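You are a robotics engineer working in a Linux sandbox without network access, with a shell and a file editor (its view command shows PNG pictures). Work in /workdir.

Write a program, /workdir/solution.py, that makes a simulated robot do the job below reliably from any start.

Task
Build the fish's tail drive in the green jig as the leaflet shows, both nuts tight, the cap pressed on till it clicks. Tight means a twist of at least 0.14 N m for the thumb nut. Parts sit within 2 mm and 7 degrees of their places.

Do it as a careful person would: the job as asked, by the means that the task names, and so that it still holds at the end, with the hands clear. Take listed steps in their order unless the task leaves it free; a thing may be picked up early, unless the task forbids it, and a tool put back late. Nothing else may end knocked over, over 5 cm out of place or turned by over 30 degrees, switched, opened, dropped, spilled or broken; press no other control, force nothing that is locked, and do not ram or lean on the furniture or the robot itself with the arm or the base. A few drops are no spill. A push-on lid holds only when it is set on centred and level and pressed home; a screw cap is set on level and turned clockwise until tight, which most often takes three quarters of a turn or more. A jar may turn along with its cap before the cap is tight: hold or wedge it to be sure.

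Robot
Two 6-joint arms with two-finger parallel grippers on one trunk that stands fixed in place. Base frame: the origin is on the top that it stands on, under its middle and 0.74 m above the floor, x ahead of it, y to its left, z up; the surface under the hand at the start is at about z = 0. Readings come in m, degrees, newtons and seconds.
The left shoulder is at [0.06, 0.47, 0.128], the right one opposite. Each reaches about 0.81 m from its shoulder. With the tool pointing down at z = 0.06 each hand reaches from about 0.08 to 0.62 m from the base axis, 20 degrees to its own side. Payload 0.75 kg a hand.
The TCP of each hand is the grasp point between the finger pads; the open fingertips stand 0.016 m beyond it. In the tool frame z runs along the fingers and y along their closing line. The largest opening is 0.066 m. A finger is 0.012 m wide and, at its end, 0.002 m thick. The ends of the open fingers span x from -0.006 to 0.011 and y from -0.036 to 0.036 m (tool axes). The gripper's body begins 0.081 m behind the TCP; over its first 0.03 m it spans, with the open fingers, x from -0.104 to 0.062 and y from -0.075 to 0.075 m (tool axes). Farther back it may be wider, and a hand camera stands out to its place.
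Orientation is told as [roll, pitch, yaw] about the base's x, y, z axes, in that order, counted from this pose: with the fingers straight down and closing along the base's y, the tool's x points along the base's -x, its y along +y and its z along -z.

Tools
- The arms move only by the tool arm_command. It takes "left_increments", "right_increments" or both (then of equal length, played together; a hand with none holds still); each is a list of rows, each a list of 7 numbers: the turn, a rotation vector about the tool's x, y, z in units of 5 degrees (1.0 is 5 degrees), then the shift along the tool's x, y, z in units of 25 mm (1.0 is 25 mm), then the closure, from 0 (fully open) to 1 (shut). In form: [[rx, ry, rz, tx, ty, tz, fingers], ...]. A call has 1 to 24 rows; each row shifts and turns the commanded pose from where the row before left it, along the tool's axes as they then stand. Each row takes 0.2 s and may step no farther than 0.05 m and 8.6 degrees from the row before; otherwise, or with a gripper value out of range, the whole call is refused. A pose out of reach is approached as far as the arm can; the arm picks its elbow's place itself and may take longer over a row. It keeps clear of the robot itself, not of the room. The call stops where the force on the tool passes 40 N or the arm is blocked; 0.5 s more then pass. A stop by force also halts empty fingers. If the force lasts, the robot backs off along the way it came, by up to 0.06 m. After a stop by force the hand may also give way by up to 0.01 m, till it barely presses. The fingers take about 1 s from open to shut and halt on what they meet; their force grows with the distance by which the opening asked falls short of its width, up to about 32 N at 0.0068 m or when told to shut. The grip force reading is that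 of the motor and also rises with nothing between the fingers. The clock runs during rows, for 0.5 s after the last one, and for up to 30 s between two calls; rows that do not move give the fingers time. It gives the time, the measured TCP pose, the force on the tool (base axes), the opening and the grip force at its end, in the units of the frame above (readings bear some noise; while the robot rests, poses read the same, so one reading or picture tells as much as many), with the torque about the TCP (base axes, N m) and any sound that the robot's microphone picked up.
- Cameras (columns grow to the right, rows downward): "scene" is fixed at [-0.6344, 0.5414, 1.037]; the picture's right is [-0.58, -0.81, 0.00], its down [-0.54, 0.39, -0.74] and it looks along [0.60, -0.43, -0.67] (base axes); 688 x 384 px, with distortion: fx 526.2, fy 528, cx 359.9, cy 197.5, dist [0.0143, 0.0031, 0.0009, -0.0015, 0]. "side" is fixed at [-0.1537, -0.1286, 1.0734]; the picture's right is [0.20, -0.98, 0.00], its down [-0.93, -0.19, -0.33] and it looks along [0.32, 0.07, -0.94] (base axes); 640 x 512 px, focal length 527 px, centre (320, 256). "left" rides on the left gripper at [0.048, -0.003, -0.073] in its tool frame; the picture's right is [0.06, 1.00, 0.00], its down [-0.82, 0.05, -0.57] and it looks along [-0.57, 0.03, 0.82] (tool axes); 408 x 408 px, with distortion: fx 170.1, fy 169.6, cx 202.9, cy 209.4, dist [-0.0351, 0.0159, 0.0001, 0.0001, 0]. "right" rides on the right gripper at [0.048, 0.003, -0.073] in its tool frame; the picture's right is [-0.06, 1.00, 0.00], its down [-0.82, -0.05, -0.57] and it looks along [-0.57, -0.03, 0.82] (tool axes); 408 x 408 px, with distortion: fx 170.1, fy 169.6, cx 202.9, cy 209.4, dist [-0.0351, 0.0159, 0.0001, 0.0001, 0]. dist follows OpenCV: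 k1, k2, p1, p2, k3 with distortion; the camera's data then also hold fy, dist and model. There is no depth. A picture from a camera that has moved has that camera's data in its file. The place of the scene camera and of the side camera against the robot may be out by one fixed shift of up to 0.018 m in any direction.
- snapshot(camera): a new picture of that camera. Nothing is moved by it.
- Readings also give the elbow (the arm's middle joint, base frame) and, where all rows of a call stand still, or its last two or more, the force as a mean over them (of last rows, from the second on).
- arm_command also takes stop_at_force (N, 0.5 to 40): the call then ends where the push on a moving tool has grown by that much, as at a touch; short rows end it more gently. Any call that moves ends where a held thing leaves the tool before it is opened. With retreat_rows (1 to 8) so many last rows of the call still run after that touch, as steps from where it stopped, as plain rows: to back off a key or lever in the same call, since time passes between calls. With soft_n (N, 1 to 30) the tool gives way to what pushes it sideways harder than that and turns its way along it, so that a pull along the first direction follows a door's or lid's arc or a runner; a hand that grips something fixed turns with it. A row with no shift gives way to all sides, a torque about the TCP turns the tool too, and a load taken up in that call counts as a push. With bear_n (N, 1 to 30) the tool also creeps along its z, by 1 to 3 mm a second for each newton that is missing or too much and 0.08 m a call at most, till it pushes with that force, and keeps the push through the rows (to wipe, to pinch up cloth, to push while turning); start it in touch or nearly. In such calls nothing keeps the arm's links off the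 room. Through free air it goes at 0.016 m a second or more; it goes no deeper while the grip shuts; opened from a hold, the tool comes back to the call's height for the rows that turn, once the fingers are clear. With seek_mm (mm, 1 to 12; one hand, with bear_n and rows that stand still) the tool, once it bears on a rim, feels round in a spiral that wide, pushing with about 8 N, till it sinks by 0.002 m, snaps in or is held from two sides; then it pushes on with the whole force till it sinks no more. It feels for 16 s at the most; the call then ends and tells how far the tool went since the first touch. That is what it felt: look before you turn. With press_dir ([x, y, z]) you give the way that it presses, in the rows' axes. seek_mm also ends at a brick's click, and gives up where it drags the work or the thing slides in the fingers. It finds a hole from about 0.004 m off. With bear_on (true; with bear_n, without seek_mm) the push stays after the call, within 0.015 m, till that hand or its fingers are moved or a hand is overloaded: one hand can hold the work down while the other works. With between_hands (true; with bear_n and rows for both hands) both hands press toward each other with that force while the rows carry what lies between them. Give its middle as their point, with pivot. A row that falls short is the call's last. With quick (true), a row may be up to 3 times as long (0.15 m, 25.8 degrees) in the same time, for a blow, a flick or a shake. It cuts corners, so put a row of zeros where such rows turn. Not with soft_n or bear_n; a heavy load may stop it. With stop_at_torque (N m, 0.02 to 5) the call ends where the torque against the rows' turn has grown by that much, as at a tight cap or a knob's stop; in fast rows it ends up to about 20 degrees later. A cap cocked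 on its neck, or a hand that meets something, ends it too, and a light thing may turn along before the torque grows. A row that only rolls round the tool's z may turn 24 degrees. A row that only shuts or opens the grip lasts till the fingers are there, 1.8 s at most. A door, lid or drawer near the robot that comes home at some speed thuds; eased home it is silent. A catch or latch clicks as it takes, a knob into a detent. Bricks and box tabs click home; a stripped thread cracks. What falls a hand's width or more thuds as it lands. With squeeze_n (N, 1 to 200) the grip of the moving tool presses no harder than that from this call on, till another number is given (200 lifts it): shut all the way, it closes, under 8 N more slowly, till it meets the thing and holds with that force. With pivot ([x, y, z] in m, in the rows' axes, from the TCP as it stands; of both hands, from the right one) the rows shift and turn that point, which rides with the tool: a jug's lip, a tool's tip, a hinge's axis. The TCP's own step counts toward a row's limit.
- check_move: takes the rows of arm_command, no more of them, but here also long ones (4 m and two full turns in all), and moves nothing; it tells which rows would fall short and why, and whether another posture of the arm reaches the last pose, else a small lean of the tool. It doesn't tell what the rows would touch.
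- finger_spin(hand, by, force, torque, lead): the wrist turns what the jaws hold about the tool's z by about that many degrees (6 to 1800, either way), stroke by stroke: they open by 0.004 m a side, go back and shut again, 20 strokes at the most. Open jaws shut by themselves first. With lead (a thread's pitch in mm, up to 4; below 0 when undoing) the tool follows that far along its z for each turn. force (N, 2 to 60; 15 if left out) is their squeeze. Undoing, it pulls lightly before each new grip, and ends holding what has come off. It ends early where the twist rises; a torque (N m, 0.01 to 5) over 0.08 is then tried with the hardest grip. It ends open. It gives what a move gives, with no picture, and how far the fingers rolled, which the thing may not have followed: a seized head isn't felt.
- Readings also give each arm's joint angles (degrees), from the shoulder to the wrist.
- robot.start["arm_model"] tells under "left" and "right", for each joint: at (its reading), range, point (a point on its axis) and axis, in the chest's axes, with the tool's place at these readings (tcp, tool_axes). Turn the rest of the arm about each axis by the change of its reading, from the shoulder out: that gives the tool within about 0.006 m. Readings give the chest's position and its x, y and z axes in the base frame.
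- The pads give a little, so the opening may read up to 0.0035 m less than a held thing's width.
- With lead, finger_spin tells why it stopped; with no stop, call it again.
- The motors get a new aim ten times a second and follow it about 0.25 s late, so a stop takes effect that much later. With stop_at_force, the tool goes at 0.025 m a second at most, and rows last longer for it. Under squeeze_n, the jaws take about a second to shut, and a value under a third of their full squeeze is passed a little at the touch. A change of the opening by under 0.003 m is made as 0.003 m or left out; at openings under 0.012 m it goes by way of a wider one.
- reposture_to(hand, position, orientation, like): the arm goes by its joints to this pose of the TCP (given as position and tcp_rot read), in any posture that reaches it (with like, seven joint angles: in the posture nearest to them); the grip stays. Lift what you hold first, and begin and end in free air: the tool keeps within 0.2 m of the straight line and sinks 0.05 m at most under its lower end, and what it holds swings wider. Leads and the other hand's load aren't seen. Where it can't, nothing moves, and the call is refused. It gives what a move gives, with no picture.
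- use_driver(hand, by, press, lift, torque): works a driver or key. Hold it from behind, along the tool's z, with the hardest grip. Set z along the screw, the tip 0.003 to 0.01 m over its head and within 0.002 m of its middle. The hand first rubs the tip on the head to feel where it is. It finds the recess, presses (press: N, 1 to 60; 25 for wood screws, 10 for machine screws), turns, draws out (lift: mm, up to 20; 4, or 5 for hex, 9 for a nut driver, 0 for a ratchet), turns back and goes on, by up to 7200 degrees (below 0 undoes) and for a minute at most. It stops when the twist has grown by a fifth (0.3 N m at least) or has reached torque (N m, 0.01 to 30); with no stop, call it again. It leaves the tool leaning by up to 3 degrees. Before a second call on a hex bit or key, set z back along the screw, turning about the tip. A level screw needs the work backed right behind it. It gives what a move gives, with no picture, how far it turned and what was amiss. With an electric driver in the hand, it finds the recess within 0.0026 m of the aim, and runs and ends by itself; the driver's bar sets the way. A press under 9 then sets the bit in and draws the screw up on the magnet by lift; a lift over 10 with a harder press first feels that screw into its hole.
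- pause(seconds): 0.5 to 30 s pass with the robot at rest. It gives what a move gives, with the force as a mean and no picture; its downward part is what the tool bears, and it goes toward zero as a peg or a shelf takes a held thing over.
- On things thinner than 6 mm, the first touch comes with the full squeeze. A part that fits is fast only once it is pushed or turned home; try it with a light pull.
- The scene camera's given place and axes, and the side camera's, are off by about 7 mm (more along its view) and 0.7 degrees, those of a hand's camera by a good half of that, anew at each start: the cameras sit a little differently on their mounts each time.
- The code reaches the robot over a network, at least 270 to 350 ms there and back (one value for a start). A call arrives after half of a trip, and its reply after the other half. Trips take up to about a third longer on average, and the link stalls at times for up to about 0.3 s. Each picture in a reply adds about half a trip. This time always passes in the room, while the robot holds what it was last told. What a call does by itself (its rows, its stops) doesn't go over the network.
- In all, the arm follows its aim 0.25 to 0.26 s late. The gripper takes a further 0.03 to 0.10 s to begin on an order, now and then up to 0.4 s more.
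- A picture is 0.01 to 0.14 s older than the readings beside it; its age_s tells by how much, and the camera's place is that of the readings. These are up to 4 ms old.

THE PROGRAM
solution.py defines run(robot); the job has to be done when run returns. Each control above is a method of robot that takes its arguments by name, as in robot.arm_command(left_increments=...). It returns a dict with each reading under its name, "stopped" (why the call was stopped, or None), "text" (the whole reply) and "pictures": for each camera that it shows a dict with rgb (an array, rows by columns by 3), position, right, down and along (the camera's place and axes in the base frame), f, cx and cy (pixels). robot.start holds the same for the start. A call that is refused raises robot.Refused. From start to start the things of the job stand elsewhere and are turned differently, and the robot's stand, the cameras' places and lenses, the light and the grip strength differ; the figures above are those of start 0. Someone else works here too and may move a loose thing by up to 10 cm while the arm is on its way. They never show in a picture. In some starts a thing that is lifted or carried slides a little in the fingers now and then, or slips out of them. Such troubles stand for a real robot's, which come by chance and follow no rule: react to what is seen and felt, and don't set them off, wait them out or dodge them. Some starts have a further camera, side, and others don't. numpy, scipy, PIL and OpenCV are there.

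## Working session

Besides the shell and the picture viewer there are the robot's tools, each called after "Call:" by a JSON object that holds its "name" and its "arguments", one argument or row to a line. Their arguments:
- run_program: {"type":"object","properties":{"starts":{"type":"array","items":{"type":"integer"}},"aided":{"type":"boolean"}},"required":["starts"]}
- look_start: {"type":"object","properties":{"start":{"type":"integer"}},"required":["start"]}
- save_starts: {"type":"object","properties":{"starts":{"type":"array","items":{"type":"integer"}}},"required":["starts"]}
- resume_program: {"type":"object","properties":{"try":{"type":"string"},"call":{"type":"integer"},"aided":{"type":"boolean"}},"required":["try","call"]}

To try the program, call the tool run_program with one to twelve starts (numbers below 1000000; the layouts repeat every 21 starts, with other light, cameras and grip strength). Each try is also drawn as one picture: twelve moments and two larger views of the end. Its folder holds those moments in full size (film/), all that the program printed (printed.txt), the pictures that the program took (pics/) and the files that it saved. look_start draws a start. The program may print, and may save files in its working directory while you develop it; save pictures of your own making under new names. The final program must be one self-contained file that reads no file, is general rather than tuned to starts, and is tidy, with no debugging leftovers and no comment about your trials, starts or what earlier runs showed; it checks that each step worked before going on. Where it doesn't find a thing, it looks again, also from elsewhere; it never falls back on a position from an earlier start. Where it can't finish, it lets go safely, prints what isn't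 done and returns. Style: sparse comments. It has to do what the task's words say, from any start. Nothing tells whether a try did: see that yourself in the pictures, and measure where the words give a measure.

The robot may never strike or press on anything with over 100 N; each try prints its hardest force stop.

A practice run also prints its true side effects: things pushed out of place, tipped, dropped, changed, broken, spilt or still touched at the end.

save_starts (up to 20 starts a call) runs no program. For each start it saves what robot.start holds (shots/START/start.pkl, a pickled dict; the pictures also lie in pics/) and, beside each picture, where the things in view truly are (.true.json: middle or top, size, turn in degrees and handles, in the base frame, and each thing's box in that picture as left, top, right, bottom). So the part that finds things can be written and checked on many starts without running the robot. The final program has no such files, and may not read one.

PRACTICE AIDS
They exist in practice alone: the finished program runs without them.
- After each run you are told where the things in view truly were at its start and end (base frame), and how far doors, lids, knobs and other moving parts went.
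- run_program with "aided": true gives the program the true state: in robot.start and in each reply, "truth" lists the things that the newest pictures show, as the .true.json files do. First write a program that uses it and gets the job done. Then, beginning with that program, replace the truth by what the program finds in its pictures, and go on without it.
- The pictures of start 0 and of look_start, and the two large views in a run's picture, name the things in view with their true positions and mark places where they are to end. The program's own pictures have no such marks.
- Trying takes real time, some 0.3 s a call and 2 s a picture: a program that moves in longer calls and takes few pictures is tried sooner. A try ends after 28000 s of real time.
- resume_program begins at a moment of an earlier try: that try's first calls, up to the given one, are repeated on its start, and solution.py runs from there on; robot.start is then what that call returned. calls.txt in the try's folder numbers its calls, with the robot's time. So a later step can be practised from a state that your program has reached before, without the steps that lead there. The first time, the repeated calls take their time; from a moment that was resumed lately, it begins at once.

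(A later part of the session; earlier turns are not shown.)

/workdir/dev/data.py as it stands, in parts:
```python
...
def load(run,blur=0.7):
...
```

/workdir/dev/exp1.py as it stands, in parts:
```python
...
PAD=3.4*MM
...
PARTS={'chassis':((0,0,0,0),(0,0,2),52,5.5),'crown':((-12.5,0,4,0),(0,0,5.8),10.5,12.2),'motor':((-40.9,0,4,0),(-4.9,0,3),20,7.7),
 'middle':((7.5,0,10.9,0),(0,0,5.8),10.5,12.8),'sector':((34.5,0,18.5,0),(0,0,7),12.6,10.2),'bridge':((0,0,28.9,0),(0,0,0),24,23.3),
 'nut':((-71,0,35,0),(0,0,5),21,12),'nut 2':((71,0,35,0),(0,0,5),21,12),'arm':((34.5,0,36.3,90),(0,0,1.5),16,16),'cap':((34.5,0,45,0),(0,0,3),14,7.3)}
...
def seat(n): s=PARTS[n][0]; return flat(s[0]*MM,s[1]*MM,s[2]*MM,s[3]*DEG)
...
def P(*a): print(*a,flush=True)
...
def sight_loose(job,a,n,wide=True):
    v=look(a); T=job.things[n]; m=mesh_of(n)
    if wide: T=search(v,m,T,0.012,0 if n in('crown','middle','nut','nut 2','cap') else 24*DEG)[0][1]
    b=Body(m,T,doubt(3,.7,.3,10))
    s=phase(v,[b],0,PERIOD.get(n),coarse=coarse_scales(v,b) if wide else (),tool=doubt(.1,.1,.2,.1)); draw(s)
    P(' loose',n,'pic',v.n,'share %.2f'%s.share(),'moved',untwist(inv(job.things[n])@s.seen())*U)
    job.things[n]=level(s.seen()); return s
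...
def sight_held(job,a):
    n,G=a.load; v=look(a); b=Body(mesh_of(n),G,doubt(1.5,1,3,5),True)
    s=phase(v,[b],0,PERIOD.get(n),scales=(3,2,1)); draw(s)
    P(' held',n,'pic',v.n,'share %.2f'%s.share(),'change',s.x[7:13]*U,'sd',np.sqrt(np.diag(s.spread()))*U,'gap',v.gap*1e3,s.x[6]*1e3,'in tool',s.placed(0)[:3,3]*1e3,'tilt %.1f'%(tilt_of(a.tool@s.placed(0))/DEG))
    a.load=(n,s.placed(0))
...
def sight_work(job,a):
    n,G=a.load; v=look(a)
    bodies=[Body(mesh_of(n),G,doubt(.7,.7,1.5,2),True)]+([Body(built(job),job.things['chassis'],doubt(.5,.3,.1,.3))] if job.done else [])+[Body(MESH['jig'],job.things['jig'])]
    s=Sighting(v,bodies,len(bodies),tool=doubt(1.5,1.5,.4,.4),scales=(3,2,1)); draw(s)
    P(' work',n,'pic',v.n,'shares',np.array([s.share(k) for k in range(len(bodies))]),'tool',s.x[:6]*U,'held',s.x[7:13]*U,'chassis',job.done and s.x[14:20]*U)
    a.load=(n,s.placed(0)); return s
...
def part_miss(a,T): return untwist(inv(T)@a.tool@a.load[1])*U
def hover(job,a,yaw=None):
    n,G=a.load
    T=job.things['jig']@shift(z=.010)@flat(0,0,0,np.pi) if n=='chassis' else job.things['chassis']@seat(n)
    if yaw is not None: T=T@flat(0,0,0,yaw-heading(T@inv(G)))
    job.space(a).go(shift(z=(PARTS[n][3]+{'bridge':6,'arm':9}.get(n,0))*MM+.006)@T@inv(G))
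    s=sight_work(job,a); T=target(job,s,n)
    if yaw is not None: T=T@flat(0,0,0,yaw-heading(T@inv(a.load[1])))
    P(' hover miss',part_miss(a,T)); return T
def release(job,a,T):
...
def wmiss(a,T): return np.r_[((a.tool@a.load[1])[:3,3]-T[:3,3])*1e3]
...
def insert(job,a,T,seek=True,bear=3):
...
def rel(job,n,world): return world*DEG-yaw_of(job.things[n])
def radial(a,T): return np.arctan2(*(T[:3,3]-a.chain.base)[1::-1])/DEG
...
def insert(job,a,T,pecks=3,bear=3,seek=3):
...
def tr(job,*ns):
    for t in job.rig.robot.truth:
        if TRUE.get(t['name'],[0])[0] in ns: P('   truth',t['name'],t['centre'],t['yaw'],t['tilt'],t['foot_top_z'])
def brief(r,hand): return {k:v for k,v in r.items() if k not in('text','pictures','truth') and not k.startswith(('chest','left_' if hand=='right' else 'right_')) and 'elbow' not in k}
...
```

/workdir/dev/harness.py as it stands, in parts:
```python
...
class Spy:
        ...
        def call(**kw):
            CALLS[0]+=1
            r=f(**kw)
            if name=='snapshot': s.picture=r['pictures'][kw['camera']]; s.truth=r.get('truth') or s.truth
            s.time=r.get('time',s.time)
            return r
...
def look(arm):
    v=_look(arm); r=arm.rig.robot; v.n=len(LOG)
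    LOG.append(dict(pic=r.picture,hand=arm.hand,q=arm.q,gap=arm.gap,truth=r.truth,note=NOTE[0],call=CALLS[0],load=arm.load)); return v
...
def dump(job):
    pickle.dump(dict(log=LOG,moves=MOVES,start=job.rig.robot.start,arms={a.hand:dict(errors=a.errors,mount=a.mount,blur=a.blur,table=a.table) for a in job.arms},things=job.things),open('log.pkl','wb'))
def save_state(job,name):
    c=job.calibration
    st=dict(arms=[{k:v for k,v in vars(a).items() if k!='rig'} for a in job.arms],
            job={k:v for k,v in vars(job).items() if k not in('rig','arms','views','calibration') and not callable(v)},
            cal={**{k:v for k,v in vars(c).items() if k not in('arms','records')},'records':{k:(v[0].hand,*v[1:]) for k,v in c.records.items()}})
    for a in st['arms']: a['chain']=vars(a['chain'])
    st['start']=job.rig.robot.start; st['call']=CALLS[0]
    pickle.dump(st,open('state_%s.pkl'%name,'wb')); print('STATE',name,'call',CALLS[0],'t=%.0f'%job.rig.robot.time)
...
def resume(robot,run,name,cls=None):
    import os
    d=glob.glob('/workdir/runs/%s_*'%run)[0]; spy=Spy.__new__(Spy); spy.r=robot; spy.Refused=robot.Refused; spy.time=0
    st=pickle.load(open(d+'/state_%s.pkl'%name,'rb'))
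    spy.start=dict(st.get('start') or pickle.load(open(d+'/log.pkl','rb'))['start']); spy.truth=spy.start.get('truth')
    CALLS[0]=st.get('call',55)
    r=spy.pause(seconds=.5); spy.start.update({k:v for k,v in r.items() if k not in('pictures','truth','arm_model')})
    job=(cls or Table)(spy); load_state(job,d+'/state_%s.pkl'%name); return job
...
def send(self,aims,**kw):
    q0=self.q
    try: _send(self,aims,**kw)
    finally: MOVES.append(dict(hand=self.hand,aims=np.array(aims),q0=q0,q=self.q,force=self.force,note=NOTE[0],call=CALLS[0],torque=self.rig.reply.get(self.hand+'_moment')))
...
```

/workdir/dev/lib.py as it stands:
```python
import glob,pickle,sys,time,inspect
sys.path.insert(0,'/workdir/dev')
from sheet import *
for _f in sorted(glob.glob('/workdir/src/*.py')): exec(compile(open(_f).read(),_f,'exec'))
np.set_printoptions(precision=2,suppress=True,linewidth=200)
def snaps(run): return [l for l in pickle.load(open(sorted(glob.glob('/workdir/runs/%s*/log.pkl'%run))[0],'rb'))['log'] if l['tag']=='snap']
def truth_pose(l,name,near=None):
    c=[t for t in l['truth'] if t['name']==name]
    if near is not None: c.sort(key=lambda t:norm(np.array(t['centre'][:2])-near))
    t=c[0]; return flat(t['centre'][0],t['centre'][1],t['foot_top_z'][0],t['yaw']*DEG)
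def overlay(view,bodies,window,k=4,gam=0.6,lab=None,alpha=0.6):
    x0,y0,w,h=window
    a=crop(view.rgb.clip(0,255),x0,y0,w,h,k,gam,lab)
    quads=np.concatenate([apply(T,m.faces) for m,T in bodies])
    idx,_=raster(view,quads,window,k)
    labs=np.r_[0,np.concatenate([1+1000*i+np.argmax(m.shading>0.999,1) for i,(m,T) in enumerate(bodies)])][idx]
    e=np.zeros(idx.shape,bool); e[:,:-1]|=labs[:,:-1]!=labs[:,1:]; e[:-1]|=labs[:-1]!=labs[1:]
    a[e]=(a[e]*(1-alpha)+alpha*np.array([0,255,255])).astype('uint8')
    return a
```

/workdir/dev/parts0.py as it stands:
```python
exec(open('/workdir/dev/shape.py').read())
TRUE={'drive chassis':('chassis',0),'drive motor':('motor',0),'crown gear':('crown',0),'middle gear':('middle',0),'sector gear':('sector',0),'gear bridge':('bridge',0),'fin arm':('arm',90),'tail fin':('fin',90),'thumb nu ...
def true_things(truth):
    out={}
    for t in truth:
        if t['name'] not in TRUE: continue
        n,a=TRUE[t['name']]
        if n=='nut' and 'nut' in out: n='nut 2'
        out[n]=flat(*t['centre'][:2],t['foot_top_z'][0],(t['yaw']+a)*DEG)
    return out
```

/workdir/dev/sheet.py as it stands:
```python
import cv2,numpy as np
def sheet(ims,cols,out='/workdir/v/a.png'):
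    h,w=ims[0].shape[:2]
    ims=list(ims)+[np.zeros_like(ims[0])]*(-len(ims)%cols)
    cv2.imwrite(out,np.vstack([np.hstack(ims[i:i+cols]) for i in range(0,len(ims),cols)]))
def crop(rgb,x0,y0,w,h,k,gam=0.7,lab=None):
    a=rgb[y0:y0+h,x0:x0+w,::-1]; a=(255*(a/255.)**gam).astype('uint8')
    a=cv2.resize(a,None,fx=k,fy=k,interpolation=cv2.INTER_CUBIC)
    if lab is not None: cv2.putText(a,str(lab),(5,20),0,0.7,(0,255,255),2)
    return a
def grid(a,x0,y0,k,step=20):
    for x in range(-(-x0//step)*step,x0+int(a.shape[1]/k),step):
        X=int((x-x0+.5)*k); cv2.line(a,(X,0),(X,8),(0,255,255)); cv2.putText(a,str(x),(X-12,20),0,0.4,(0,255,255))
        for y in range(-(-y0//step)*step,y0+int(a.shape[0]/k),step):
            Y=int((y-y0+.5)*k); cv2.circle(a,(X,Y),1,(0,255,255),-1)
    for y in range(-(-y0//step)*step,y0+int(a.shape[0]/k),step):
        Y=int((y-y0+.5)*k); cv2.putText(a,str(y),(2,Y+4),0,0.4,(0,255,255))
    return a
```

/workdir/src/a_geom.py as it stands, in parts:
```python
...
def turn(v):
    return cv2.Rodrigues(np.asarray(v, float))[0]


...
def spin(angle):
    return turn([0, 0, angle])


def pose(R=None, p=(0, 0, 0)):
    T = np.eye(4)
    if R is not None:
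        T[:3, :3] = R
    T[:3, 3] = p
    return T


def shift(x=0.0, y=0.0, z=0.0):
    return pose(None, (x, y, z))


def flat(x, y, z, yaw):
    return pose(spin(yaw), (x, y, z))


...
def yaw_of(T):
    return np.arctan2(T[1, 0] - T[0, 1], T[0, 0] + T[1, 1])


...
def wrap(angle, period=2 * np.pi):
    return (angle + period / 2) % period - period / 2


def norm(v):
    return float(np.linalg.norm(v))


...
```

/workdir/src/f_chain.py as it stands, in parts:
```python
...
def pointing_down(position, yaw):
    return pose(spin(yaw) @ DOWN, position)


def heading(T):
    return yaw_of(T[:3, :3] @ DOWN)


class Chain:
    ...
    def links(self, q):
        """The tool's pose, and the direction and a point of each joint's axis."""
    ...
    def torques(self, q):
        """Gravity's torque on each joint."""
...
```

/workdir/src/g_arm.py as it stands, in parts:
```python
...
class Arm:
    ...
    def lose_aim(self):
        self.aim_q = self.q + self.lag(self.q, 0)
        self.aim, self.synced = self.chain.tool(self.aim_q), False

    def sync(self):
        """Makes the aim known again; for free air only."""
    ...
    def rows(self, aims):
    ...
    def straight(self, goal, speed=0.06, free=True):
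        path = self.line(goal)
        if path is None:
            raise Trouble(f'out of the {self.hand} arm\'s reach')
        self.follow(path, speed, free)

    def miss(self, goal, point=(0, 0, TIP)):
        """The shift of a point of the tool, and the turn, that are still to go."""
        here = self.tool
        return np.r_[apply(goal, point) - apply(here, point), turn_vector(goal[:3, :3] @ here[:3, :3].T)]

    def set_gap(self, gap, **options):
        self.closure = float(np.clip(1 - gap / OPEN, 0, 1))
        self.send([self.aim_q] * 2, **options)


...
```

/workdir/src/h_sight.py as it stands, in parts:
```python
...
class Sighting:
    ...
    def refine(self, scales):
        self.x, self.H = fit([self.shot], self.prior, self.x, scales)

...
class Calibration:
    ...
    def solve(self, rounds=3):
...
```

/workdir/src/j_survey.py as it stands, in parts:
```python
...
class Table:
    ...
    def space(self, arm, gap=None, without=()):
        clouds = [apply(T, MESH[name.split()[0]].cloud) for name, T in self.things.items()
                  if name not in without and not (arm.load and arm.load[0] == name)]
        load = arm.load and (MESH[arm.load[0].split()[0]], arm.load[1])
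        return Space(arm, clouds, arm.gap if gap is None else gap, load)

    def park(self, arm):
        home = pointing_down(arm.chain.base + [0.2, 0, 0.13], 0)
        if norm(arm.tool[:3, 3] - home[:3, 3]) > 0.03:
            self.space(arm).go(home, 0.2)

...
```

View /workdir/v/a.jpg

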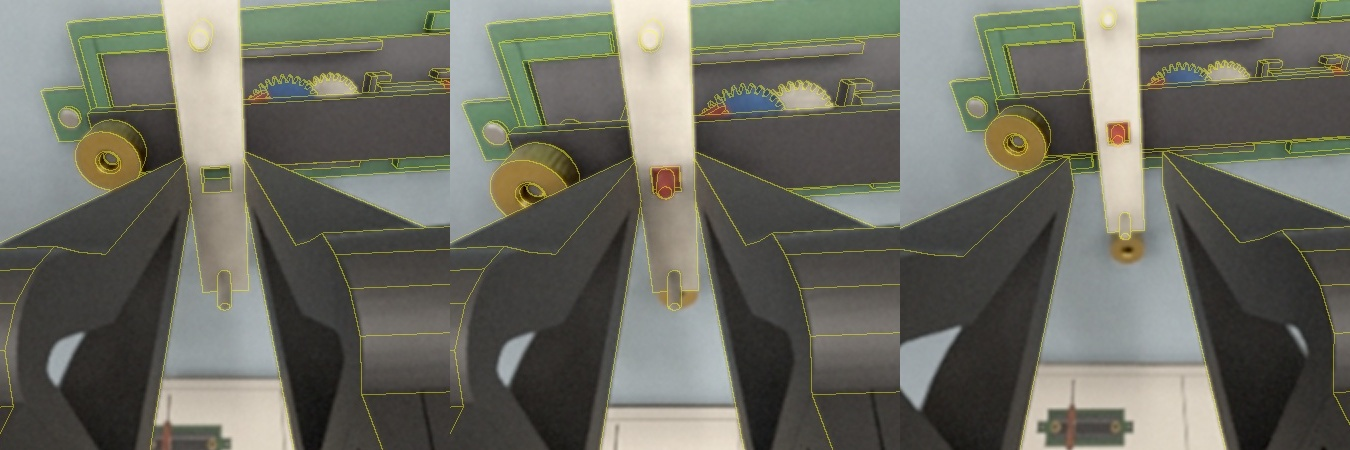

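```bash
cd /workdir; cat > solution.py <<'EOF'
exec(open('/workdir/dev/harness.py').read()); exec(open('/workdir/dev/exp1.py').read())
def ask(a,qs):
    path=[]; last=a.aim_q
    for q in qs:
        k=int(np.abs(q-last).max()/(30*DEG))+1; path+=list(np.linspace(last,q,k+1)[1:]); last=q
    r=a.rig.robot.check_move(**{a.hand+'_increments':a.rows(path)}); return r,len(path)
def run(robot):
    job=resume(robot,'041','arm'); L,R=job.arms; a=R; out=[]
    try:
        job.park(a); a.set_gap(.03)
        b=a.chain.base; shown=0
        for r in (.10,.127,.16):
          for lean in (0,10,20):
            line=''
            for h in (-163,-150,-120,-90,-60,-30,0,30,60,90,120,150,163):
                az=60*DEG; rad=spin(az)@[1,0,0]
                tip=np.r_[b[:2]+rad[:2]*r,.003]
                Rm=turn(np.cross(UP,rad)*lean*DEG)@spin(az+h*DEG)@DOWN
                T=pose(Rm,tip)@shift(-PAD,0,-TIP)
                q=a.chain.solve(T); q0=a.chain.solve(shift(*(rad*.12+[0,0,.06]))@T)
                if q is None or q0 is None: line+=' -'; continue
                rep,n=ask(a,[q0,q]); ok='every row is in reach' in rep['text']
                line+=' Y' if ok else ' n'; out.append((r,lean,h,q,rep['text']))
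                if not ok and shown<3: P(n,rep['text']); shown+=1
            P(r,lean,line,q is not None and q/DEG)
        pickle.dump(out,open('reach.pkl','wb'))
    finally: dump(job)
EOF
```

```text
(no output)
```

Call:
{"name": "resume_program", "arguments": {
  "try": "041_start46",
  "call": 384,
  "aided": true
}}

```text
start 46: the program ran to its end; ended at 928 s after 120 calls; force stops 0; side effects: none; picture: runs/042_start46/film.png
truly, at the start (base frame, m): drive chassis middle [0.125, 0.258, 0.024], turned -125.0 degrees; drive motor middle [0.349, 0.408, 0.008], turned 70.0 degrees; crown gear middle [0.225, 0.255, 0.008], turned 63.0 degrees; middle gear middle [0.216, 0.433, 0.008], turned 66.0 degrees; sector gear middle [0.338, 0.046, 0.017], turned -20.0 degrees; gear bridge middle [0.03, -0.198, 0.015], turned -123.0 degrees; fin arm middle [0.247, -0.109, 0.011], turned 71.0 degrees; tail fin middle [0.19, -0.265, 0.095], turned 29.0 degrees; thumb nut middle [0.254, 0.013, 0.008], turned -12.0 degrees; thumb nut middle [0.33, -0.194, 0.008], turned -132.0 degrees; shaft cap middle [0.068, -0.343, 0.007], turned 45.0 degrees; leaflet middle [0.494, 0.081, 0.133], turned -95.0 degrees; fin stand middle [0.19, -0.265, 0.012], turned -61.0 degrees; bridge rest middle [0.029, -0.2, 0.006], turned -123.0 degrees
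truly, at the end (base frame, m): drive chassis middle [0.165, 0.05, 0.034], turned -90.0 degrees; drive motor middle [0.166, 0.091, 0.022], turned -90.0 degrees; crown gear middle [0.165, 0.063, 0.022], turned 32.0 degrees; middle gear middle [0.165, 0.043, 0.03], turned -25.0 degrees; sector gear middle [0.165, 0.018, 0.046], turned -91.0 degrees; gear bridge middle [0.166, 0.05, 0.042], turned -90.0 degrees; fin arm middle [0.165, 0.016, 0.058], turned 89.0 degrees; tail fin middle [0.19, -0.265, 0.095], turned 29.0 degrees; thumb nut middle [0.254, 0.013, 0.008], turned -12.0 degrees; thumb nut middle [0.165, -0.021, 0.053], turned -108.0 degrees; shaft cap middle [0.068, -0.343, 0.007], turned 45.0 degrees; fin stand middle [0.19, -0.265, 0.012], turned -61.0 degrees; bridge rest middle [0.029, -0.2, 0.006], turned -123.0 degrees
7 right hand would fall short: row 7 (row 7: the arm would meet the robot's body; short by 0.046 m and 0.0 degrees; no clear posture reaches the last pose from here)
6 right hand would fall short: row 6 (row 6: the arm would meet the robot's body; short by 0.05 m and 0.0 degrees; no clear posture reaches the last pose from here)
5 right hand would fall short: row 5 (row 5: the arm would meet the robot's body; short by 0.064 m and 0.0 degrees; no clear posture reaches the last pose from here)
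0.1 0  n n n n n n n n n n n n n [  60.63  -39.22  165.99   -0.02   53.18 -162.4 ]
0.1 10  n n n n n n n n n n n n n [  60.46  -27.06  160.55    0.07   56.46 -162.64]
0.1 20  n n n n n n n n n n n n n [  60.36  -16.21  155.11    0.12   61.05 -162.77]
0.127 0  n n n n n n n n n n n n n [  60.49  -30.64  161.94   -0.02   48.66 -162.54]
0.127 10  n n n n n n Y Y n n n n n [  60.38  -20.43  155.97    0.06   54.41 -162.71]
0.127 20  Y Y n n n n Y Y n n n n Y [  60.31  -10.9   150.14    0.1    60.72 -162.8 ]
0.16 0  Y Y Y Y Y Y Y Y Y Y Y Y n [  60.39  -22.08  156.49   -0.03   45.55 -162.64]
0.16 10  Y Y Y Y Y Y Y Y Y Y Y Y Y [  60.32  -13.49  150.05    0.05   53.39 -162.76]
0.16 20  Y Y Y Y Y Y Y Y Y Y Y Y Y [  60.27   -5.08  143.81    0.08   61.23 -162.83]
```

```bash
cd /workdir; cat >> dev/exp1.py <<'EOF'
LEAN=[0]
def hold(n,yaw):
    return shift(*np.array(PARTS[n][1])*MM)@pose(spin(yaw)@DOWN@turn([0,LEAN[0]*DEG,0]))@shift(0 if 'nut' in n else -PAD,0,-TIP)
EOF
cat > solution.py <<'EOF'
exec(open('/workdir/dev/harness.py').read()); exec(open('/workdir/dev/exp1.py').read())
def run(robot):
    job=resume(robot,'041','arm'); L,R=job.arms; a=R; n='cap'
    try:
        PARTS[n]=((34.5,0,45.5,0),(0,0,4),14,7.5)
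        LEAN[0]=16; yaw=rel(job,n,radial(a,job.things[n])); H=hold(n,yaw); g=job.things[n]@H; P(g)
        a.set_gap(.03); out=spin(radial(a,g)*DEG)@[1,0,0]
        job.space(a).go(shift(*(out*.06+[0,0,.06]))@g); a.straight(shift(z=.025)@g)
        T0=job.things[n]; sight_loose(job,a,n); job.things[n]=flat(*job.things[n][:3,3],yaw_of(T0)); g=job.things[n]@H
        a.straight(shift(z=.008)@g); a.straight(g); P(' at grasp, miss',a.miss(g)*U)
        sight_loose(job,a,n,False); job.things[n]=flat(*job.things[n][:3,3],yaw_of(T0))
        a.set_gap(0,squeeze_n=200); a.send([a.aim_q]*3); P(a.gap)
        G=inv(a.tool)@job.things[n]; G[1,3]=0; a.load=(n,G)
        a.straight(shift(z=.02)@a.tool); sight_held(job,a); a.straight(shift(*(out*.06+[0,0,.04]))@a.tool)
        T=hover(job,a,np.pi/2*0); tr(job,'cap','arm','sector'); save_state(job,'caphover')
        g=T@inv(a.load[1]); e=7.5
        for j in range(3):
            a.straight(shift(z=(e+2.5)*MM)@g,.03); m=wmiss(a,T); P('  above',m,part_miss(a,T)[3:])
            if norm(m[:2])<.7: break
            a.straight(shift(z=(e+7)*MM)@g)
        for z in (4,1,-3,-8):
            a.straight(shift(z=z*MM)@g,.02,False); P('  to',z,wmiss(a,T),a.force,[(k,v) for k,v in job.rig.reply.items() if 'sound' in k or 'hear' in k or 'click' in str(v)[:40]]); sight_work(job,a); tr(job,'cap')
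        P(job.rig.reply['text'][-300:])
        release(job,a,T); save_state(job,'cap')
    finally: dump(job)
EOF
```

```text
(no output)
```

Call:
{"name": "resume_program", "arguments": {
  "try": "041_start46",
  "call": 384,
  "aided": true
}}

```text
start 46: the program ran to its end; ended at 942 s after 33 calls; force stops 0; side effects: none; picture: runs/043_start46/film.png
truly, at the start (base frame, m): drive chassis middle [0.125, 0.258, 0.024], turned -125.0 degrees; drive motor middle [0.349, 0.408, 0.008], turned 70.0 degrees; crown gear middle [0.225, 0.255, 0.008], turned 63.0 degrees; middle gear middle [0.216, 0.433, 0.008], turned 66.0 degrees; sector gear middle [0.338, 0.046, 0.017], turned -20.0 degrees; gear bridge middle [0.03, -0.198, 0.015], turned -123.0 degrees; fin arm middle [0.247, -0.109, 0.011], turned 71.0 degrees; tail fin middle [0.19, -0.265, 0.095], turned 29.0 degrees; thumb nut middle [0.254, 0.013, 0.008], turned -12.0 degrees; thumb nut middle [0.33, -0.194, 0.008], turned -132.0 degrees; shaft cap middle [0.068, -0.343, 0.007], turned 45.0 degrees; leaflet middle [0.494, 0.081, 0.133], turned -95.0 degrees; fin stand middle [0.19, -0.265, 0.012], turned -61.0 degrees; bridge rest middle [0.029, -0.2, 0.006], turned -123.0 degrees
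truly, at the end (base frame, m): drive chassis middle [0.165, 0.05, 0.034], turned -90.0 degrees; drive motor middle [0.166, 0.091, 0.022], turned -90.0 degrees; crown gear middle [0.165, 0.063, 0.022], turned 32.0 degrees; middle gear middle [0.165, 0.043, 0.03], turned -25.0 degrees; sector gear middle [0.165, 0.018, 0.046], turned -91.0 degrees; gear bridge middle [0.166, 0.05, 0.042], turned -90.0 degrees; fin arm middle [0.165, 0.016, 0.058], turned 89.0 degrees; tail fin middle [0.19, -0.265, 0.095], turned 29.0 degrees; thumb nut middle [0.254, 0.013, 0.008], turned -12.0 degrees; thumb nut middle [0.165, -0.021, 0.053], turned -108.0 degrees; shaft cap middle [0.165, 0.016, 0.063], turned -44.0 degrees; bridge rest middle [0.029, -0.2, 0.006], turned -123.0 degrees; fin stand middle [0.19, -0.265, 0.012], turned -61.0 degrees; leaflet middle [0.494, 0.081, 0.133], turned -95.0 degrees
0.    1.  ]]
 loose cap pic 0 share 0.79 moved [ 0.34  1.44 -0.27  0.01 -0.03  2.02]
 at grasp, miss [ 0.27  0.25  0.72 -0.18 -0.03 -0.08]
 loose cap pic 1 share 0.66 moved [-0.04  0.12 -0.4   0.   -0.09 -2.05]
0.0127
 held cap pic 2 share 0.72 change [ 0.68  0.22 -0.59  0.63 -0.96 -1.09] sd [0.18 0.2  0.87 1.29 1.22 3.8 ] gap 12.7 0.24592753529211012 in tool [ 1.6  -0.26 19.91] tilt 1.5
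 work cap pic 3 shares [0.74 0.61 0.79] tool [ 0.5  -0.05 -1.27 -0.14  0.08 -0.08] held [-0.57  0.04 -0.78  2.03 -1.49 -0.2 ] chassis [-0.47 -0.01  0.02 -0.    0.   -0.48]
 hover miss [ 0.23 -0.05 14.12  2.27 -1.25  0.  ]
   truth sector gear [0.165, 0.018, 0.046] -91.0 0 [0.029, 0.063]
   truth fin arm [0.165, 0.016, 0.058] 89.0 0 [0.047, 0.069]
   truth shaft cap [0.165, 0.015, 0.075] -44.0 1 [0.068, 0.082]
STATE caphover call 403 t=914
  above [ 0.89 -0.73  9.74] [ 0.12 -0.03  0.07]
  above [-0.53 -0.43  8.44] [ 0.12 -0.03  0.09]
  to 4 [-0.34 -0.28  4.54] [ 0.2  0.9 -0.5] []
 work cap pic 4 shares [0.73 0.6  0.8 ] tool [ 0.67  0.39 -1.34  0.16  0.22 -0.03] held [ 0.19  0.09 -0.4   0.32 -0.74 -0.17] chassis [-0.57 -0.16  0.02 -0.    0.05 -0.5 ]
   truth shaft cap [0.165, 0.015, 0.066] -44.0 4 [0.058, 0.073]
  to 1 [0.2  0.29 2.14] [1.3 2.6 0.4] []
 work cap pic 5 shares [0.67 0.61 0.81] tool [ 0.83 -0.18 -0.98 -0.13  0.14 -0.06] held [ 0.06 -0.06 -0.27 -0.44  0.11 -0.86] chassis [-0.49 -0.11  0.02  0.   -0.12 -0.63]
   truth shaft cap [0.165, 0.016, 0.063] -44.0 4 [0.056, 0.071]
  to -3 [1.23 1.02 1.37] [-2.4 -5.8  2.3] []
 work cap pic 6 shares [0.67 0.62 0.77] tool [ 0.98 -0.39 -1.07 -0.2  -0.13 -0.1 ] held [-0.01  0.01 -0.19  0.01  0.04 -0.74] chassis [-0.63 -0.15  0.02 -0.08 -0.16 -0.61]
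   truth shaft cap [0.166, 0.017, 0.063] -44.0 4 [0.056, 0.07]
  to -8 [1.67 1.3  0.96] [-1.2 -6.2  7.1] []
 work cap pic 7 shares [0.67 0.63 0.77] tool [ 1.28 -0.49 -1.02 -0.22 -0.15 -0.33] held [ 0.04  0.   -0.22 -0.07  0.08 -0.31] chassis [-0.72 -0.2   0.03 -0.06 -0.22 -0.59]
   truth shaft cap [0.166, 0.017, 0.063] -44.0 4 [0.056, 0.07]
7
right_gripper_force: 33.0
right_joint angles: [67.8, 36.3, 0.0, 67.4, 22.2, 84.7, 67.2]
right_elbow: [0.145, -0.261, 0.3341]
right joints allow a turn about the tool's z of: [100.0, -240.0]
chest position: [0.0001, -0.0, 0.128]
chest axes: [[1.0, 0.0, 0.0001], [0.0, 1.0, 0.0], [-0.0001, 0.0, 1.0]]
 placed cap pic 8 share 0.91 off [ 0.15  0.39 -0.81  1.38 -1.2  45.71]
   truth [0.165, 0.016, 0.063] -44.0 0 [0.057, 0.07]
STATE cap call 417 t=942
```

```bash
cd /workdir; cat > solution.py <<'EOF'
exec(open('/workdir/dev/harness.py').read()); exec(open('/workdir/dev/exp1.py').read())
def run(robot):
    job=resume(robot,'043','cap'); L,R=job.arms; a=R; n='cap'
    try:
        T=job.things['chassis']@shift(.0345,0,.0455+.0126+.0015)
        g=pointing_down(T[:3,3],radial(a,T)*DEG)@shift(-PAD,0,-TIP)
        a.set_gap(0); job.space(a).go(shift(z=.012)@g); a.straight(shift(z=.003)@g); P(a.miss(g)*U); look(a); tr(job,'cap')
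        for f in (4,8,12,16,20,25,30):
            r=a.rig.call('arm_command',right_increments=[[0]*6+[1]]*6,bear_n=f); a.lose_aim()
            P(f,a.miss(g)[:3]*1e3,{k:v for k,v in brief(r,'right').items() if not any(w in k for w in('joint','rot','gap','gripper','position'))}); look(a); tr(job,'cap','chassis')
            if 'click' in r['text']: break
        a.straight(shift(z=.03)@a.tool); a.sync(); a.set_gap(.04); look(a); tr(job,'cap','arm','sector'); save_state(job,'pressed')
    finally: dump(job)
EOF
```

```text
(no output)
```

Call:
{"name": "resume_program", "arguments": {
  "try": "043_start46",
  "call": 417,
  "aided": true
}}

```text
start 46: the program ran to its end; ended at 978 s after 23 calls; force stops 0; side effects: none; picture: runs/044_start46/film.png
truly, at the start (base frame, m): drive chassis middle [0.125, 0.258, 0.024], turned -125.0 degrees; drive motor middle [0.349, 0.408, 0.008], turned 70.0 degrees; crown gear middle [0.225, 0.255, 0.008], turned 63.0 degrees; middle gear middle [0.216, 0.433, 0.008], turned 66.0 degrees; sector gear middle [0.338, 0.046, 0.017], turned -20.0 degrees; gear bridge middle [0.03, -0.198, 0.015], turned -123.0 degrees; fin arm middle [0.247, -0.109, 0.011], turned 71.0 degrees; tail fin middle [0.19, -0.265, 0.095], turned 29.0 degrees; thumb nut middle [0.254, 0.013, 0.008], turned -12.0 degrees; thumb nut middle [0.33, -0.194, 0.008], turned -132.0 degrees; shaft cap middle [0.068, -0.343, 0.007], turned 45.0 degrees; leaflet middle [0.494, 0.081, 0.133], turned -95.0 degrees; fin stand middle [0.19, -0.265, 0.012], turned -61.0 degrees; bridge rest middle [0.029, -0.2, 0.006], turned -123.0 degrees
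truly, at the end (base frame, m): drive chassis middle [0.165, 0.051, 0.034], turned -90.0 degrees; drive motor middle [0.166, 0.091, 0.022], turned -90.0 degrees; crown gear middle [0.165, 0.063, 0.022], turned 32.0 degrees; middle gear middle [0.165, 0.043, 0.03], turned -24.0 degrees; sector gear middle [0.165, 0.018, 0.046], turned -90.0 degrees; gear bridge middle [0.166, 0.05, 0.042], turned -90.0 degrees; fin arm middle [0.165, 0.016, 0.058], turned 90.0 degrees; tail fin middle [0.19, -0.265, 0.095], turned 29.0 degrees; thumb nut middle [0.254, 0.013, 0.008], turned -12.0 degrees; thumb nut middle [0.165, -0.02, 0.053], turned -108.0 degrees; shaft cap middle [0.165, 0.016, 0.062], turned -45.0 degrees; bridge rest middle [0.029, -0.2, 0.006], turned -123.0 degrees; fin stand middle [0.19, -0.265, 0.012], turned -61.0 degrees; leaflet middle [0.494, 0.081, 0.133], turned -95.0 degrees
[-0.06  0.02 -3.32 -0.03  0.12 -0.08]
   truth shaft cap [0.165, 0.016, 0.063] -45.0 0 [0.057, 0.07]
4 [-0.69 -2.8   0.81] {'stopped': None, 'time': 954.5, 'right_ft_force': [2.0, 4.5, 11.9], 'right_mean force': [1.58, 4.71, 5.6], 'right_moment': [-0.38, 0.1, 0.02]}
   truth drive chassis [0.165, 0.05, 0.033] -90.0 0 [0.01, 0.057]
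   truth shaft cap [0.165, 0.017, 0.063] -45.0 1 [0.056, 0.07]
8 [-0.8  -2.63  0.8 ] {'stopped': None, 'time': 957.2, 'right_ft_force': [2.2, 5.8, 10.1], 'right_mean force': [2.32, 6.89, 11.75], 'right_moment': [-0.38, 0.11, 0.01]}
   truth drive chassis [0.165, 0.05, 0.033] -90.0 0 [0.01, 0.057]
   truth shaft cap [0.165, 0.017, 0.063] -45.0 1 [0.056, 0.07]
12 [-1.51 -3.45  0.55] {'stopped': None, 'time': 959.8, 'right_ft_force': [1.1, 3.2, 15.0], 'right_mean force': [1.71, 4.27, 14.03], 'right_moment': [-0.45, 0.11, 0.02]}
   truth drive chassis [0.165, 0.051, 0.033] -90.0 0 [0.01, 0.057]
   truth shaft cap [0.166, 0.018, 0.063] -45.0 3 [0.056, 0.07]
16 [-1.9  -4.21  0.41] {'stopped': None, 'time': 962.6, 'right_ft_force': [1.9, 1.9, 18.6], 'right_mean force': [1.78, 2.96, 17.97], 'right_moment': [-0.5, 0.08, 0.03]}
   truth drive chassis [0.165, 0.051, 0.033] -90.0 0 [0.01, 0.057]
   truth shaft cap [0.166, 0.018, 0.063] -45.0 4 [0.056, 0.07]
20 [-2.89 -4.53  1.38] {'stopped': None, 'time': 965.2, 'right_ft_force': [1.3, 0.9, 21.7], 'right_mean force': [1.36, 1.07, 21.61], 'right_moment': [-0.52, 0.13, 0.04], 'heard': 'snap'}
   truth drive chassis [0.165, 0.051, 0.033] -90.0 0 [0.01, 0.057]
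   truth shaft cap [0.166, 0.018, 0.062] -45.0 6 [0.055, 0.069]
25 [-4.41 -5.34  1.22] {'stopped': None, 'time': 967.8, 'right_ft_force': [0.8, -2.9, 28.1], 'right_mean force': [1.37, -1.5, 26.69], 'right_moment': [-0.64, 0.12, 0.03]}
   truth drive chassis [0.165, 0.051, 0.033] -90.0 0 [0.01, 0.057]
   truth shaft cap [0.168, 0.019, 0.062] -45.0 10 [0.054, 0.07]
30 [-6.1  -6.65  0.95] {'stopped': None, 'time': 970.5, 'right_ft_force': [1.1, -4.8, 32.3], 'right_mean force': [1.96, -1.25, 32.14], 'right_moment': [-0.68, 0.08, 0.02]}
   truth drive chassis [0.165, 0.051, 0.033] -90.0 0 [0.01, 0.057]
   truth shaft cap [0.169, 0.02, 0.062] -44.0 13 [0.054, 0.07]
   truth sector gear [0.165, 0.018, 0.046] -90.0 0 [0.029, 0.063]
   truth fin arm [0.165, 0.016, 0.058] 90.0 0 [0.047, 0.069]
   truth shaft cap [0.165, 0.016, 0.062] -45.0 0 [0.055, 0.068]
STATE pressed call 440 t=977
```

```bash
cd /workdir; export OMP_NUM_THREADS=1 OPENBLAS_NUM_THREADS=1; cat > dev/k3.py <<'EOF'
exec(open('/workdir/dev/lib.py').read())
for runs in (('020',),('039','040'),('041','043','034'),('033',)):
  for hand in ('left','right'):
    D=[];Tq=[];G=[]
    for r in runs:
        d=pickle.load(open(glob.glob('/workdir/runs/%s_*/log.pkl'%r)[0],'rb')); st=d['start']
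        c=Chain(st['arm_model'][hand],st['chest position'])
        for m in d['moves']:
            if m['hand']!=hand or m.get('torque') is None: continue
            T,axes,pts=c.links(m['q']); J=np.vstack([np.cross(axes,T[:3,3]-pts).T,axes.T])
            if np.abs(m['aims'][-1]-m['q']).max()>.2: continue
            D.append((m['aims'][-1]-m['q'])/DEG); Tq.append(-J.T@np.r_[m['force'],m['torque']]); G.append(c.torques(m['q']))
    if len(D)<10: continue
    D,Tq,G=map(np.array,(D,Tq,G)); print(runs,hand,len(D))
    for j in range(6):
        A=np.c_[Tq[:,j],np.ones(len(D))]; x=np.linalg.lstsq(A,D[:,j],rcond=None)[0]
        print('  j',j,'deg/Nm %.2f off %.2f res %.2f  torque sd %.2f  lead sd %.2f'%(*x,np.std(A@x-D[:,j]),Tq[:,j].std(),D[:,j].std()))
EOF
python dev/k3.py
```

```text
('020',) left 10
  j 0 deg/Nm 0.67 off 0.16 res 0.19  torque sd 0.50  lead sd 0.39
  j 1 deg/Nm 0.22 off -0.26 res 0.84  torque sd 4.70  lead sd 1.33
  j 2 deg/Nm 0.26 off -0.33 res 0.40  torque sd 1.64  lead sd 0.59
  j 3 deg/Nm 0.26 off -0.01 res 0.19  torque sd 0.22  lead sd 0.20
  j 4 deg/Nm 0.61 off 0.32 res 0.59  torque sd 1.45  lead sd 1.07
  j 5 deg/Nm -1.11 off 0.15 res 0.31  torque sd 0.04  lead sd 0.31
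('039', '040') right 36
  j 0 deg/Nm 0.02 off -0.02 res 0.03  torque sd 0.27  lead sd 0.03
  j 1 deg/Nm -0.03 off -1.01 res 0.08  torque sd 0.42  lead sd 0.09
  j 2 deg/Nm 0.04 off -0.41 res 0.16  torque sd 1.30  lead sd 0.16
  j 3 deg/Nm 0.03 off 0.04 res 0.10  torque sd 0.10  lead sd 0.10
  j 4 deg/Nm -0.06 off -0.01 res 0.17  torque sd 0.70  lead sd 0.17
  j 5 deg/Nm 0.50 off 0.16 res 0.17  torque sd 0.03  lead sd 0.17
('041', '043', '034') right 62
  j 0 deg/Nm 0.04 off 0.02 res 0.12  torque sd 0.22  lead sd 0.12
  j 1 deg/Nm 0.09 off -0.73 res 0.38  torque sd 1.24  lead sd 0.40
  j 2 deg/Nm 0.05 off -0.46 res 0.23  torque sd 1.45  lead sd 0.24
  j 3 deg/Nm 0.15 off 0.03 res 0.11  torque sd 0.11  lead sd 0.11
  j 4 deg/Nm 0.06 off 0.03 res 0.24  torque sd 0.79  lead sd 0.24
  j 5 deg/Nm 1.26 off -0.14 res 0.37  torque sd 0.03  lead sd 0.38
('033',) left 120
  j 0 deg/Nm -0.02 off -0.01 res 0.10  torque sd 0.20  lead sd 0.10
  j 1 deg/Nm 0.00 off -0.80 res 0.30  torque sd 0.48  lead sd 0.30
  j 2 deg/Nm 0.04 off -0.43 res 0.16  torque sd 1.20  lead sd 0.17
  j 3 deg/Nm 0.11 off 0.04 res 0.11  torque sd 0.10  lead sd 0.11
  j 4 deg/Nm 0.05 off -0.06 res 0.17  torque sd 0.65  lead sd 0.17
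  j 5 deg/Nm -0.65 off -0.01 res 0.21  torque sd 0.03  lead sd 0.21
('033',) right 135
  j 0 deg/Nm 0.06 off 0.01 res 0.14  torque sd 0.16  lead sd 0.14
  j 1 deg/Nm 0.22 off -0.49 res 0.31  torque sd 0.34  lead sd 0.32
  j 2 deg/Nm 0.09 off -0.48 res 0.19  torque sd 1.09  lead sd 0.21
  j 3 deg/Nm 0.28 off -0.02 res 0.12  torque sd 0.11  lead sd 0.12
  j 4 deg/Nm 0.07 off 0.02 res 0.23  torque sd 0.55  lead sd 0.23
  j 5 deg/Nm 1.17 off 0.29 res 0.22  torque sd 0.03  lead sd 0.23
```

```bash
cd /workdir; cat > solution.py <<'EOF'
exec(open('/workdir/dev/harness.py').read()); exec(open('/workdir/dev/exp1.py').read())
def run(robot):
    job=resume(robot,'044','pressed'); L,R=job.arms; n='cap'
    try:
      for a,ks in ((R,(0,.3,.6)),(L,(.3,))):
        job.use(a)
        T=job.things['chassis']@shift(.0345,0,.0455+.0126-.001)
        g=pointing_down(T[:3,3],radial(a,T)*DEG)@shift(-PAD,0,-TIP); out=spin(radial(a,T)*DEG)
        a.set_gap(0); job.space(a).go(shift(z=.012)@g)
        for k in ks:
            a.straight(shift(z=.004)@g); a.straight(g,.02,False); P(a.hand,k,out.T@-a.miss(g)[:3]*1e3,'r',norm((T[:3,3]-a.chain.base)[:2])); A=a.aim
            for d in (5,10,15,20,25):
                q=a.chain.refine(shift(*(out@[-k*d*MM,0,-d*MM]))@A,a.aim_q); a.send([q]*3); look(a)
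                P('  ',d,out.T@-a.miss(g)[:3]*1e3,out.T@-a.miss(g)[3:]/DEG,'F',out.T@a.force,'lead',(a.aim_q-a.q-a.lag(a.q,0))/DEG,[t['tilt'] for t in job.rig.robot.truth if t['name']=='shaft cap'])
                if a.force[2]>28: break
            a.send(list(np.linspace(a.aim_q,a.chain.refine(shift(z=.015)@A,a.aim_q),4)[1:]))
        a.straight(shift(z=.03)@a.tool)
    finally: dump(job)
EOF
```

```text
(no output)
```

Call:
{"name": "resume_program", "arguments": {
  "try": "044_start46",
  "call": 440,
  "aided": true
}}

```text
start 46: the program ran to its end; ended at 1067 s after 60 calls; force stops 0; side effects: none; picture: runs/045_start46/film.png
truly, at the start (base frame, m): drive chassis middle [0.125, 0.258, 0.024], turned -125.0 degrees; drive motor middle [0.349, 0.408, 0.008], turned 70.0 degrees; crown gear middle [0.225, 0.255, 0.008], turned 63.0 degrees; middle gear middle [0.216, 0.433, 0.008], turned 66.0 degrees; sector gear middle [0.338, 0.046, 0.017], turned -20.0 degrees; gear bridge middle [0.03, -0.198, 0.015], turned -123.0 degrees; fin arm middle [0.247, -0.109, 0.011], turned 71.0 degrees; tail fin middle [0.19, -0.265, 0.095], turned 29.0 degrees; thumb nut middle [0.254, 0.013, 0.008], turned -12.0 degrees; thumb nut middle [0.33, -0.194, 0.008], turned -132.0 degrees; shaft cap middle [0.068, -0.343, 0.007], turned 45.0 degrees; leaflet middle [0.494, 0.081, 0.133], turned -95.0 degrees; fin stand middle [0.19, -0.265, 0.012], turned -61.0 degrees; bridge rest middle [0.029, -0.2, 0.006], turned -123.0 degrees
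truly, at the end (base frame, m): drive chassis middle [0.165, 0.05, 0.034], turned -90.0 degrees; drive motor middle [0.165, 0.091, 0.022], turned -90.0 degrees; crown gear middle [0.165, 0.062, 0.022], turned 32.0 degrees; middle gear middle [0.165, 0.042, 0.03], turned -24.0 degrees; gear bridge middle [0.166, 0.05, 0.042], turned -90.0 degrees; fin arm middle [0.165, 0.015, 0.058], turned 90.0 degrees; tail fin middle [0.19, -0.265, 0.095], turned 29.0 degrees; thumb nut middle [0.254, 0.013, 0.008], turned -12.0 degrees; thumb nut middle [0.165, -0.021, 0.053], turned -108.0 degrees; shaft cap middle [0.165, 0.015, 0.062], turned -45.0 degrees; bridge rest middle [0.029, -0.2, 0.006], turned -123.0 degrees; fin stand middle [0.19, -0.265, 0.012], turned -61.0 degrees; leaflet middle [0.494, 0.081, 0.133], turned -95.0 degrees
right 0 [ 0.62 -0.49  0.61] r 0.49663541251241433
   5 [ 2.64 -0.55  1.08] [-0.21 -0.56 -0.05] F [ 6.66 -0.43  8.1 ] lead [-0.03  0.18  0.89  0.22 -0.5  -0.18] [4]
   10 [ 3.24 -0.71  1.21] [-0.22 -1.06 -0.  ] F [ 6.82 -1.11 13.7 ] lead [-0.01  0.7   1.01  0.25 -0.64 -0.18] [5]
   15 [ 4.05 -0.72  1.36] [-0.23 -1.66 -0.05] F [ 3.15 -0.31 16.3 ] lead [-0.02  1.26  1.05  0.27 -0.64 -0.29] [6]
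   20 [ 4.68 -0.98  1.5 ] [-0.24 -2.16 -0.01] F [-0.35 -0.28 20.5 ] lead [ 0.01  1.79  1.14  0.3  -0.77 -0.28] [8]
   25 [ 5.83 -1.94  1.44] [-0.25 -2.56 -0.08] F [-0.94 -0.83 26.2 ] lead [ 0.11  2.14  1.51  0.32 -1.09 -0.31] [10]
right 0.3 [0.4  0.23 0.58] r 0.49663541251241433
   5 [1.24 0.12 0.8 ] [ 0.09 -0.56 -0.03] F [ 7.67 -0.81  8.1 ] lead [ 0.02  0.15  0.88 -0.08 -0.46 -0.05] [1]
   10 [0.97 0.06 0.75] [ 0.08 -1.27 -0.06] F [ 9.21 -0.36 11.7 ] lead [ 0.02  0.69  0.93 -0.06 -0.34 -0.15] [0]
   15 [1.06 0.09 0.59] [ 0.08 -1.86  0.  ] F [ 7.56 -0.33 15.4 ] lead [ 0.01  1.08  1.2  -0.03 -0.41 -0.17] [1]
   20 [1.57 0.02 0.64] [ 0.06 -2.46  0.06] F [ 5.13 -0.47 18.7 ] lead [ 0.01  1.41  1.62 -0.   -0.57 -0.19] [0]
   25 [ 1.3  -0.03  0.7 ] [ 0.06 -3.15  0.13] F [ 6.    0.24 24.6 ] lead [ 0.01  1.98  1.62  0.03 -0.45 -0.19] [1]
right 0.6 [ 0.66 -0.52  1.44] r 0.49663541251241433
   5 [ 0.4  -0.26  0.56] [-0.2  -0.46 -0.03] F [10.94 -0.27  8.1 ] lead [-0.06 -0.08  1.22  0.22 -0.67 -0.22] [0]
   10 [-0.69 -0.08  0.62] [-0.12 -1.66 -0.  ] F [11.73 -0.6  11.6 ] lead [-0.05  0.71  0.84  0.16  0.11 -0.26] [2]
   15 [-1.34 -0.12  0.68] [-0.13 -2.46 -0.02] F [10.7   0.29 14.2 ] lead [-0.06  1.12  1.12  0.2   0.22 -0.37] [2]
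   20 [-1.96 -0.46  0.73] [-0.14 -3.15  0.05] F [ 9.81 -2.07 17.7 ] lead [-0.03  1.45  1.53  0.23  0.17 -0.36] [3]
   25 [-2.79 -0.3   0.86] [-0.05 -3.85  0.13] F [10.9   0.33 20.2 ] lead [-0.02  1.86  1.84  0.16  0.15 -0.33] [4]
left 0.3 [-0.46  0.48  0.64] r 0.46902970111069475
   5 [1.25 0.53 0.5 ] [ 0.03 -0.6   0.1 ] F [10.38  0.36  6.7 ] lead [ 0.05  0.21  0.75  0.02 -0.35 -0.03] [1]
   10 [1.09 0.53 0.47] [ 0.09 -1.21  0.01] F [ 7.88 -0.16 11.6 ] lead [ 0.03  0.66  0.98  0.08 -0.43  0.03] [0]
   15 [1.49 0.59 0.65] [ 0.04 -1.91  0.03] F [ 6.23 -0.17 15.1 ] lead [ 0.05  1.1   1.27  0.03 -0.48  0.07] [1]
   20 [1.35 0.5  0.65] [ 0.09 -2.71  0.06] F [ 5.05 -0.4  19.1 ] lead [ 0.02  1.72  1.24  0.07 -0.26  0.02] [0]
   25 [1.51 0.51 0.72] [ 0.05 -3.31  0.08] F [ 4.41 -0.04 23.4 ] lead [ 0.04  2.16  1.53  0.02 -0.39  0.06] [0]
```

```bash
cd /workdir; cat > solution.py <<'EOF'
exec(open('/workdir/dev/harness.py').read()); exec(open('/workdir/dev/exp1.py').read())
def run(robot):
    job=resume(robot,'044','pressed'); L,R=job.arms; a=R; n='fin'
    try:
        PARTS[n]=((34.5,0,45.5,90),(0,0,88),1,14)
        yaw=0 if np.cos(yaw_of(job.things[n])-radial(a,job.things[n])*DEG)>0 else np.pi
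        H=hold(n,yaw); g=job.things[n]@H; a.set_gap(.03)
        job.space(a).go(shift(z=.09)@g); sight_loose(job,a,n,False); g=job.things[n]@H
        a.straight(shift(z=.04)@g); sight_loose(job,a,n,False); g=job.things[n]@H
        a.straight(g); P(' at grasp, miss',a.miss(g)*U); sight_loose(job,a,n,False); tr(job,'fin','stand')
        g=job.things[n]@H; P(' miss',a.miss(g)*U)
        a.set_gap(0,squeeze_n=200); a.send([a.aim_q]*3); P(a.gap,job.rig.reply['right_gripper_force'])
        G=inv(a.tool)@job.things[n]; a.load=(n,G); sight_held(job,a); tr(job,'fin','stand')
        a.straight(shift(z=.025)@a.tool,.03); sight_held(job,a); tr(job,'fin','stand')
        C=job.things['chassis']; flip=min((0,np.pi),key=lambda f:abs(wrap(heading(C@seat(n)@flat(0,0,0,f)@inv(a.load[1])))))
        PARTS[n]=((34.5,0,45.5,90+flip/DEG),*PARTS[n][1:])
        T=hover(job,a); tr(job,'fin','arm'); save_state(job,'finhover')
        ok=insert(job,a,T,pecks=1); P(ok); sight_work(job,a); tr(job,'fin','arm','chassis')
        a.set_gap(.03); a.load=None; a.straight(shift(z=.09)@a.tool); look(a); tr(job,'fin','arm','chassis')
    finally: dump(job)
EOF
```

```text
(no output)
```

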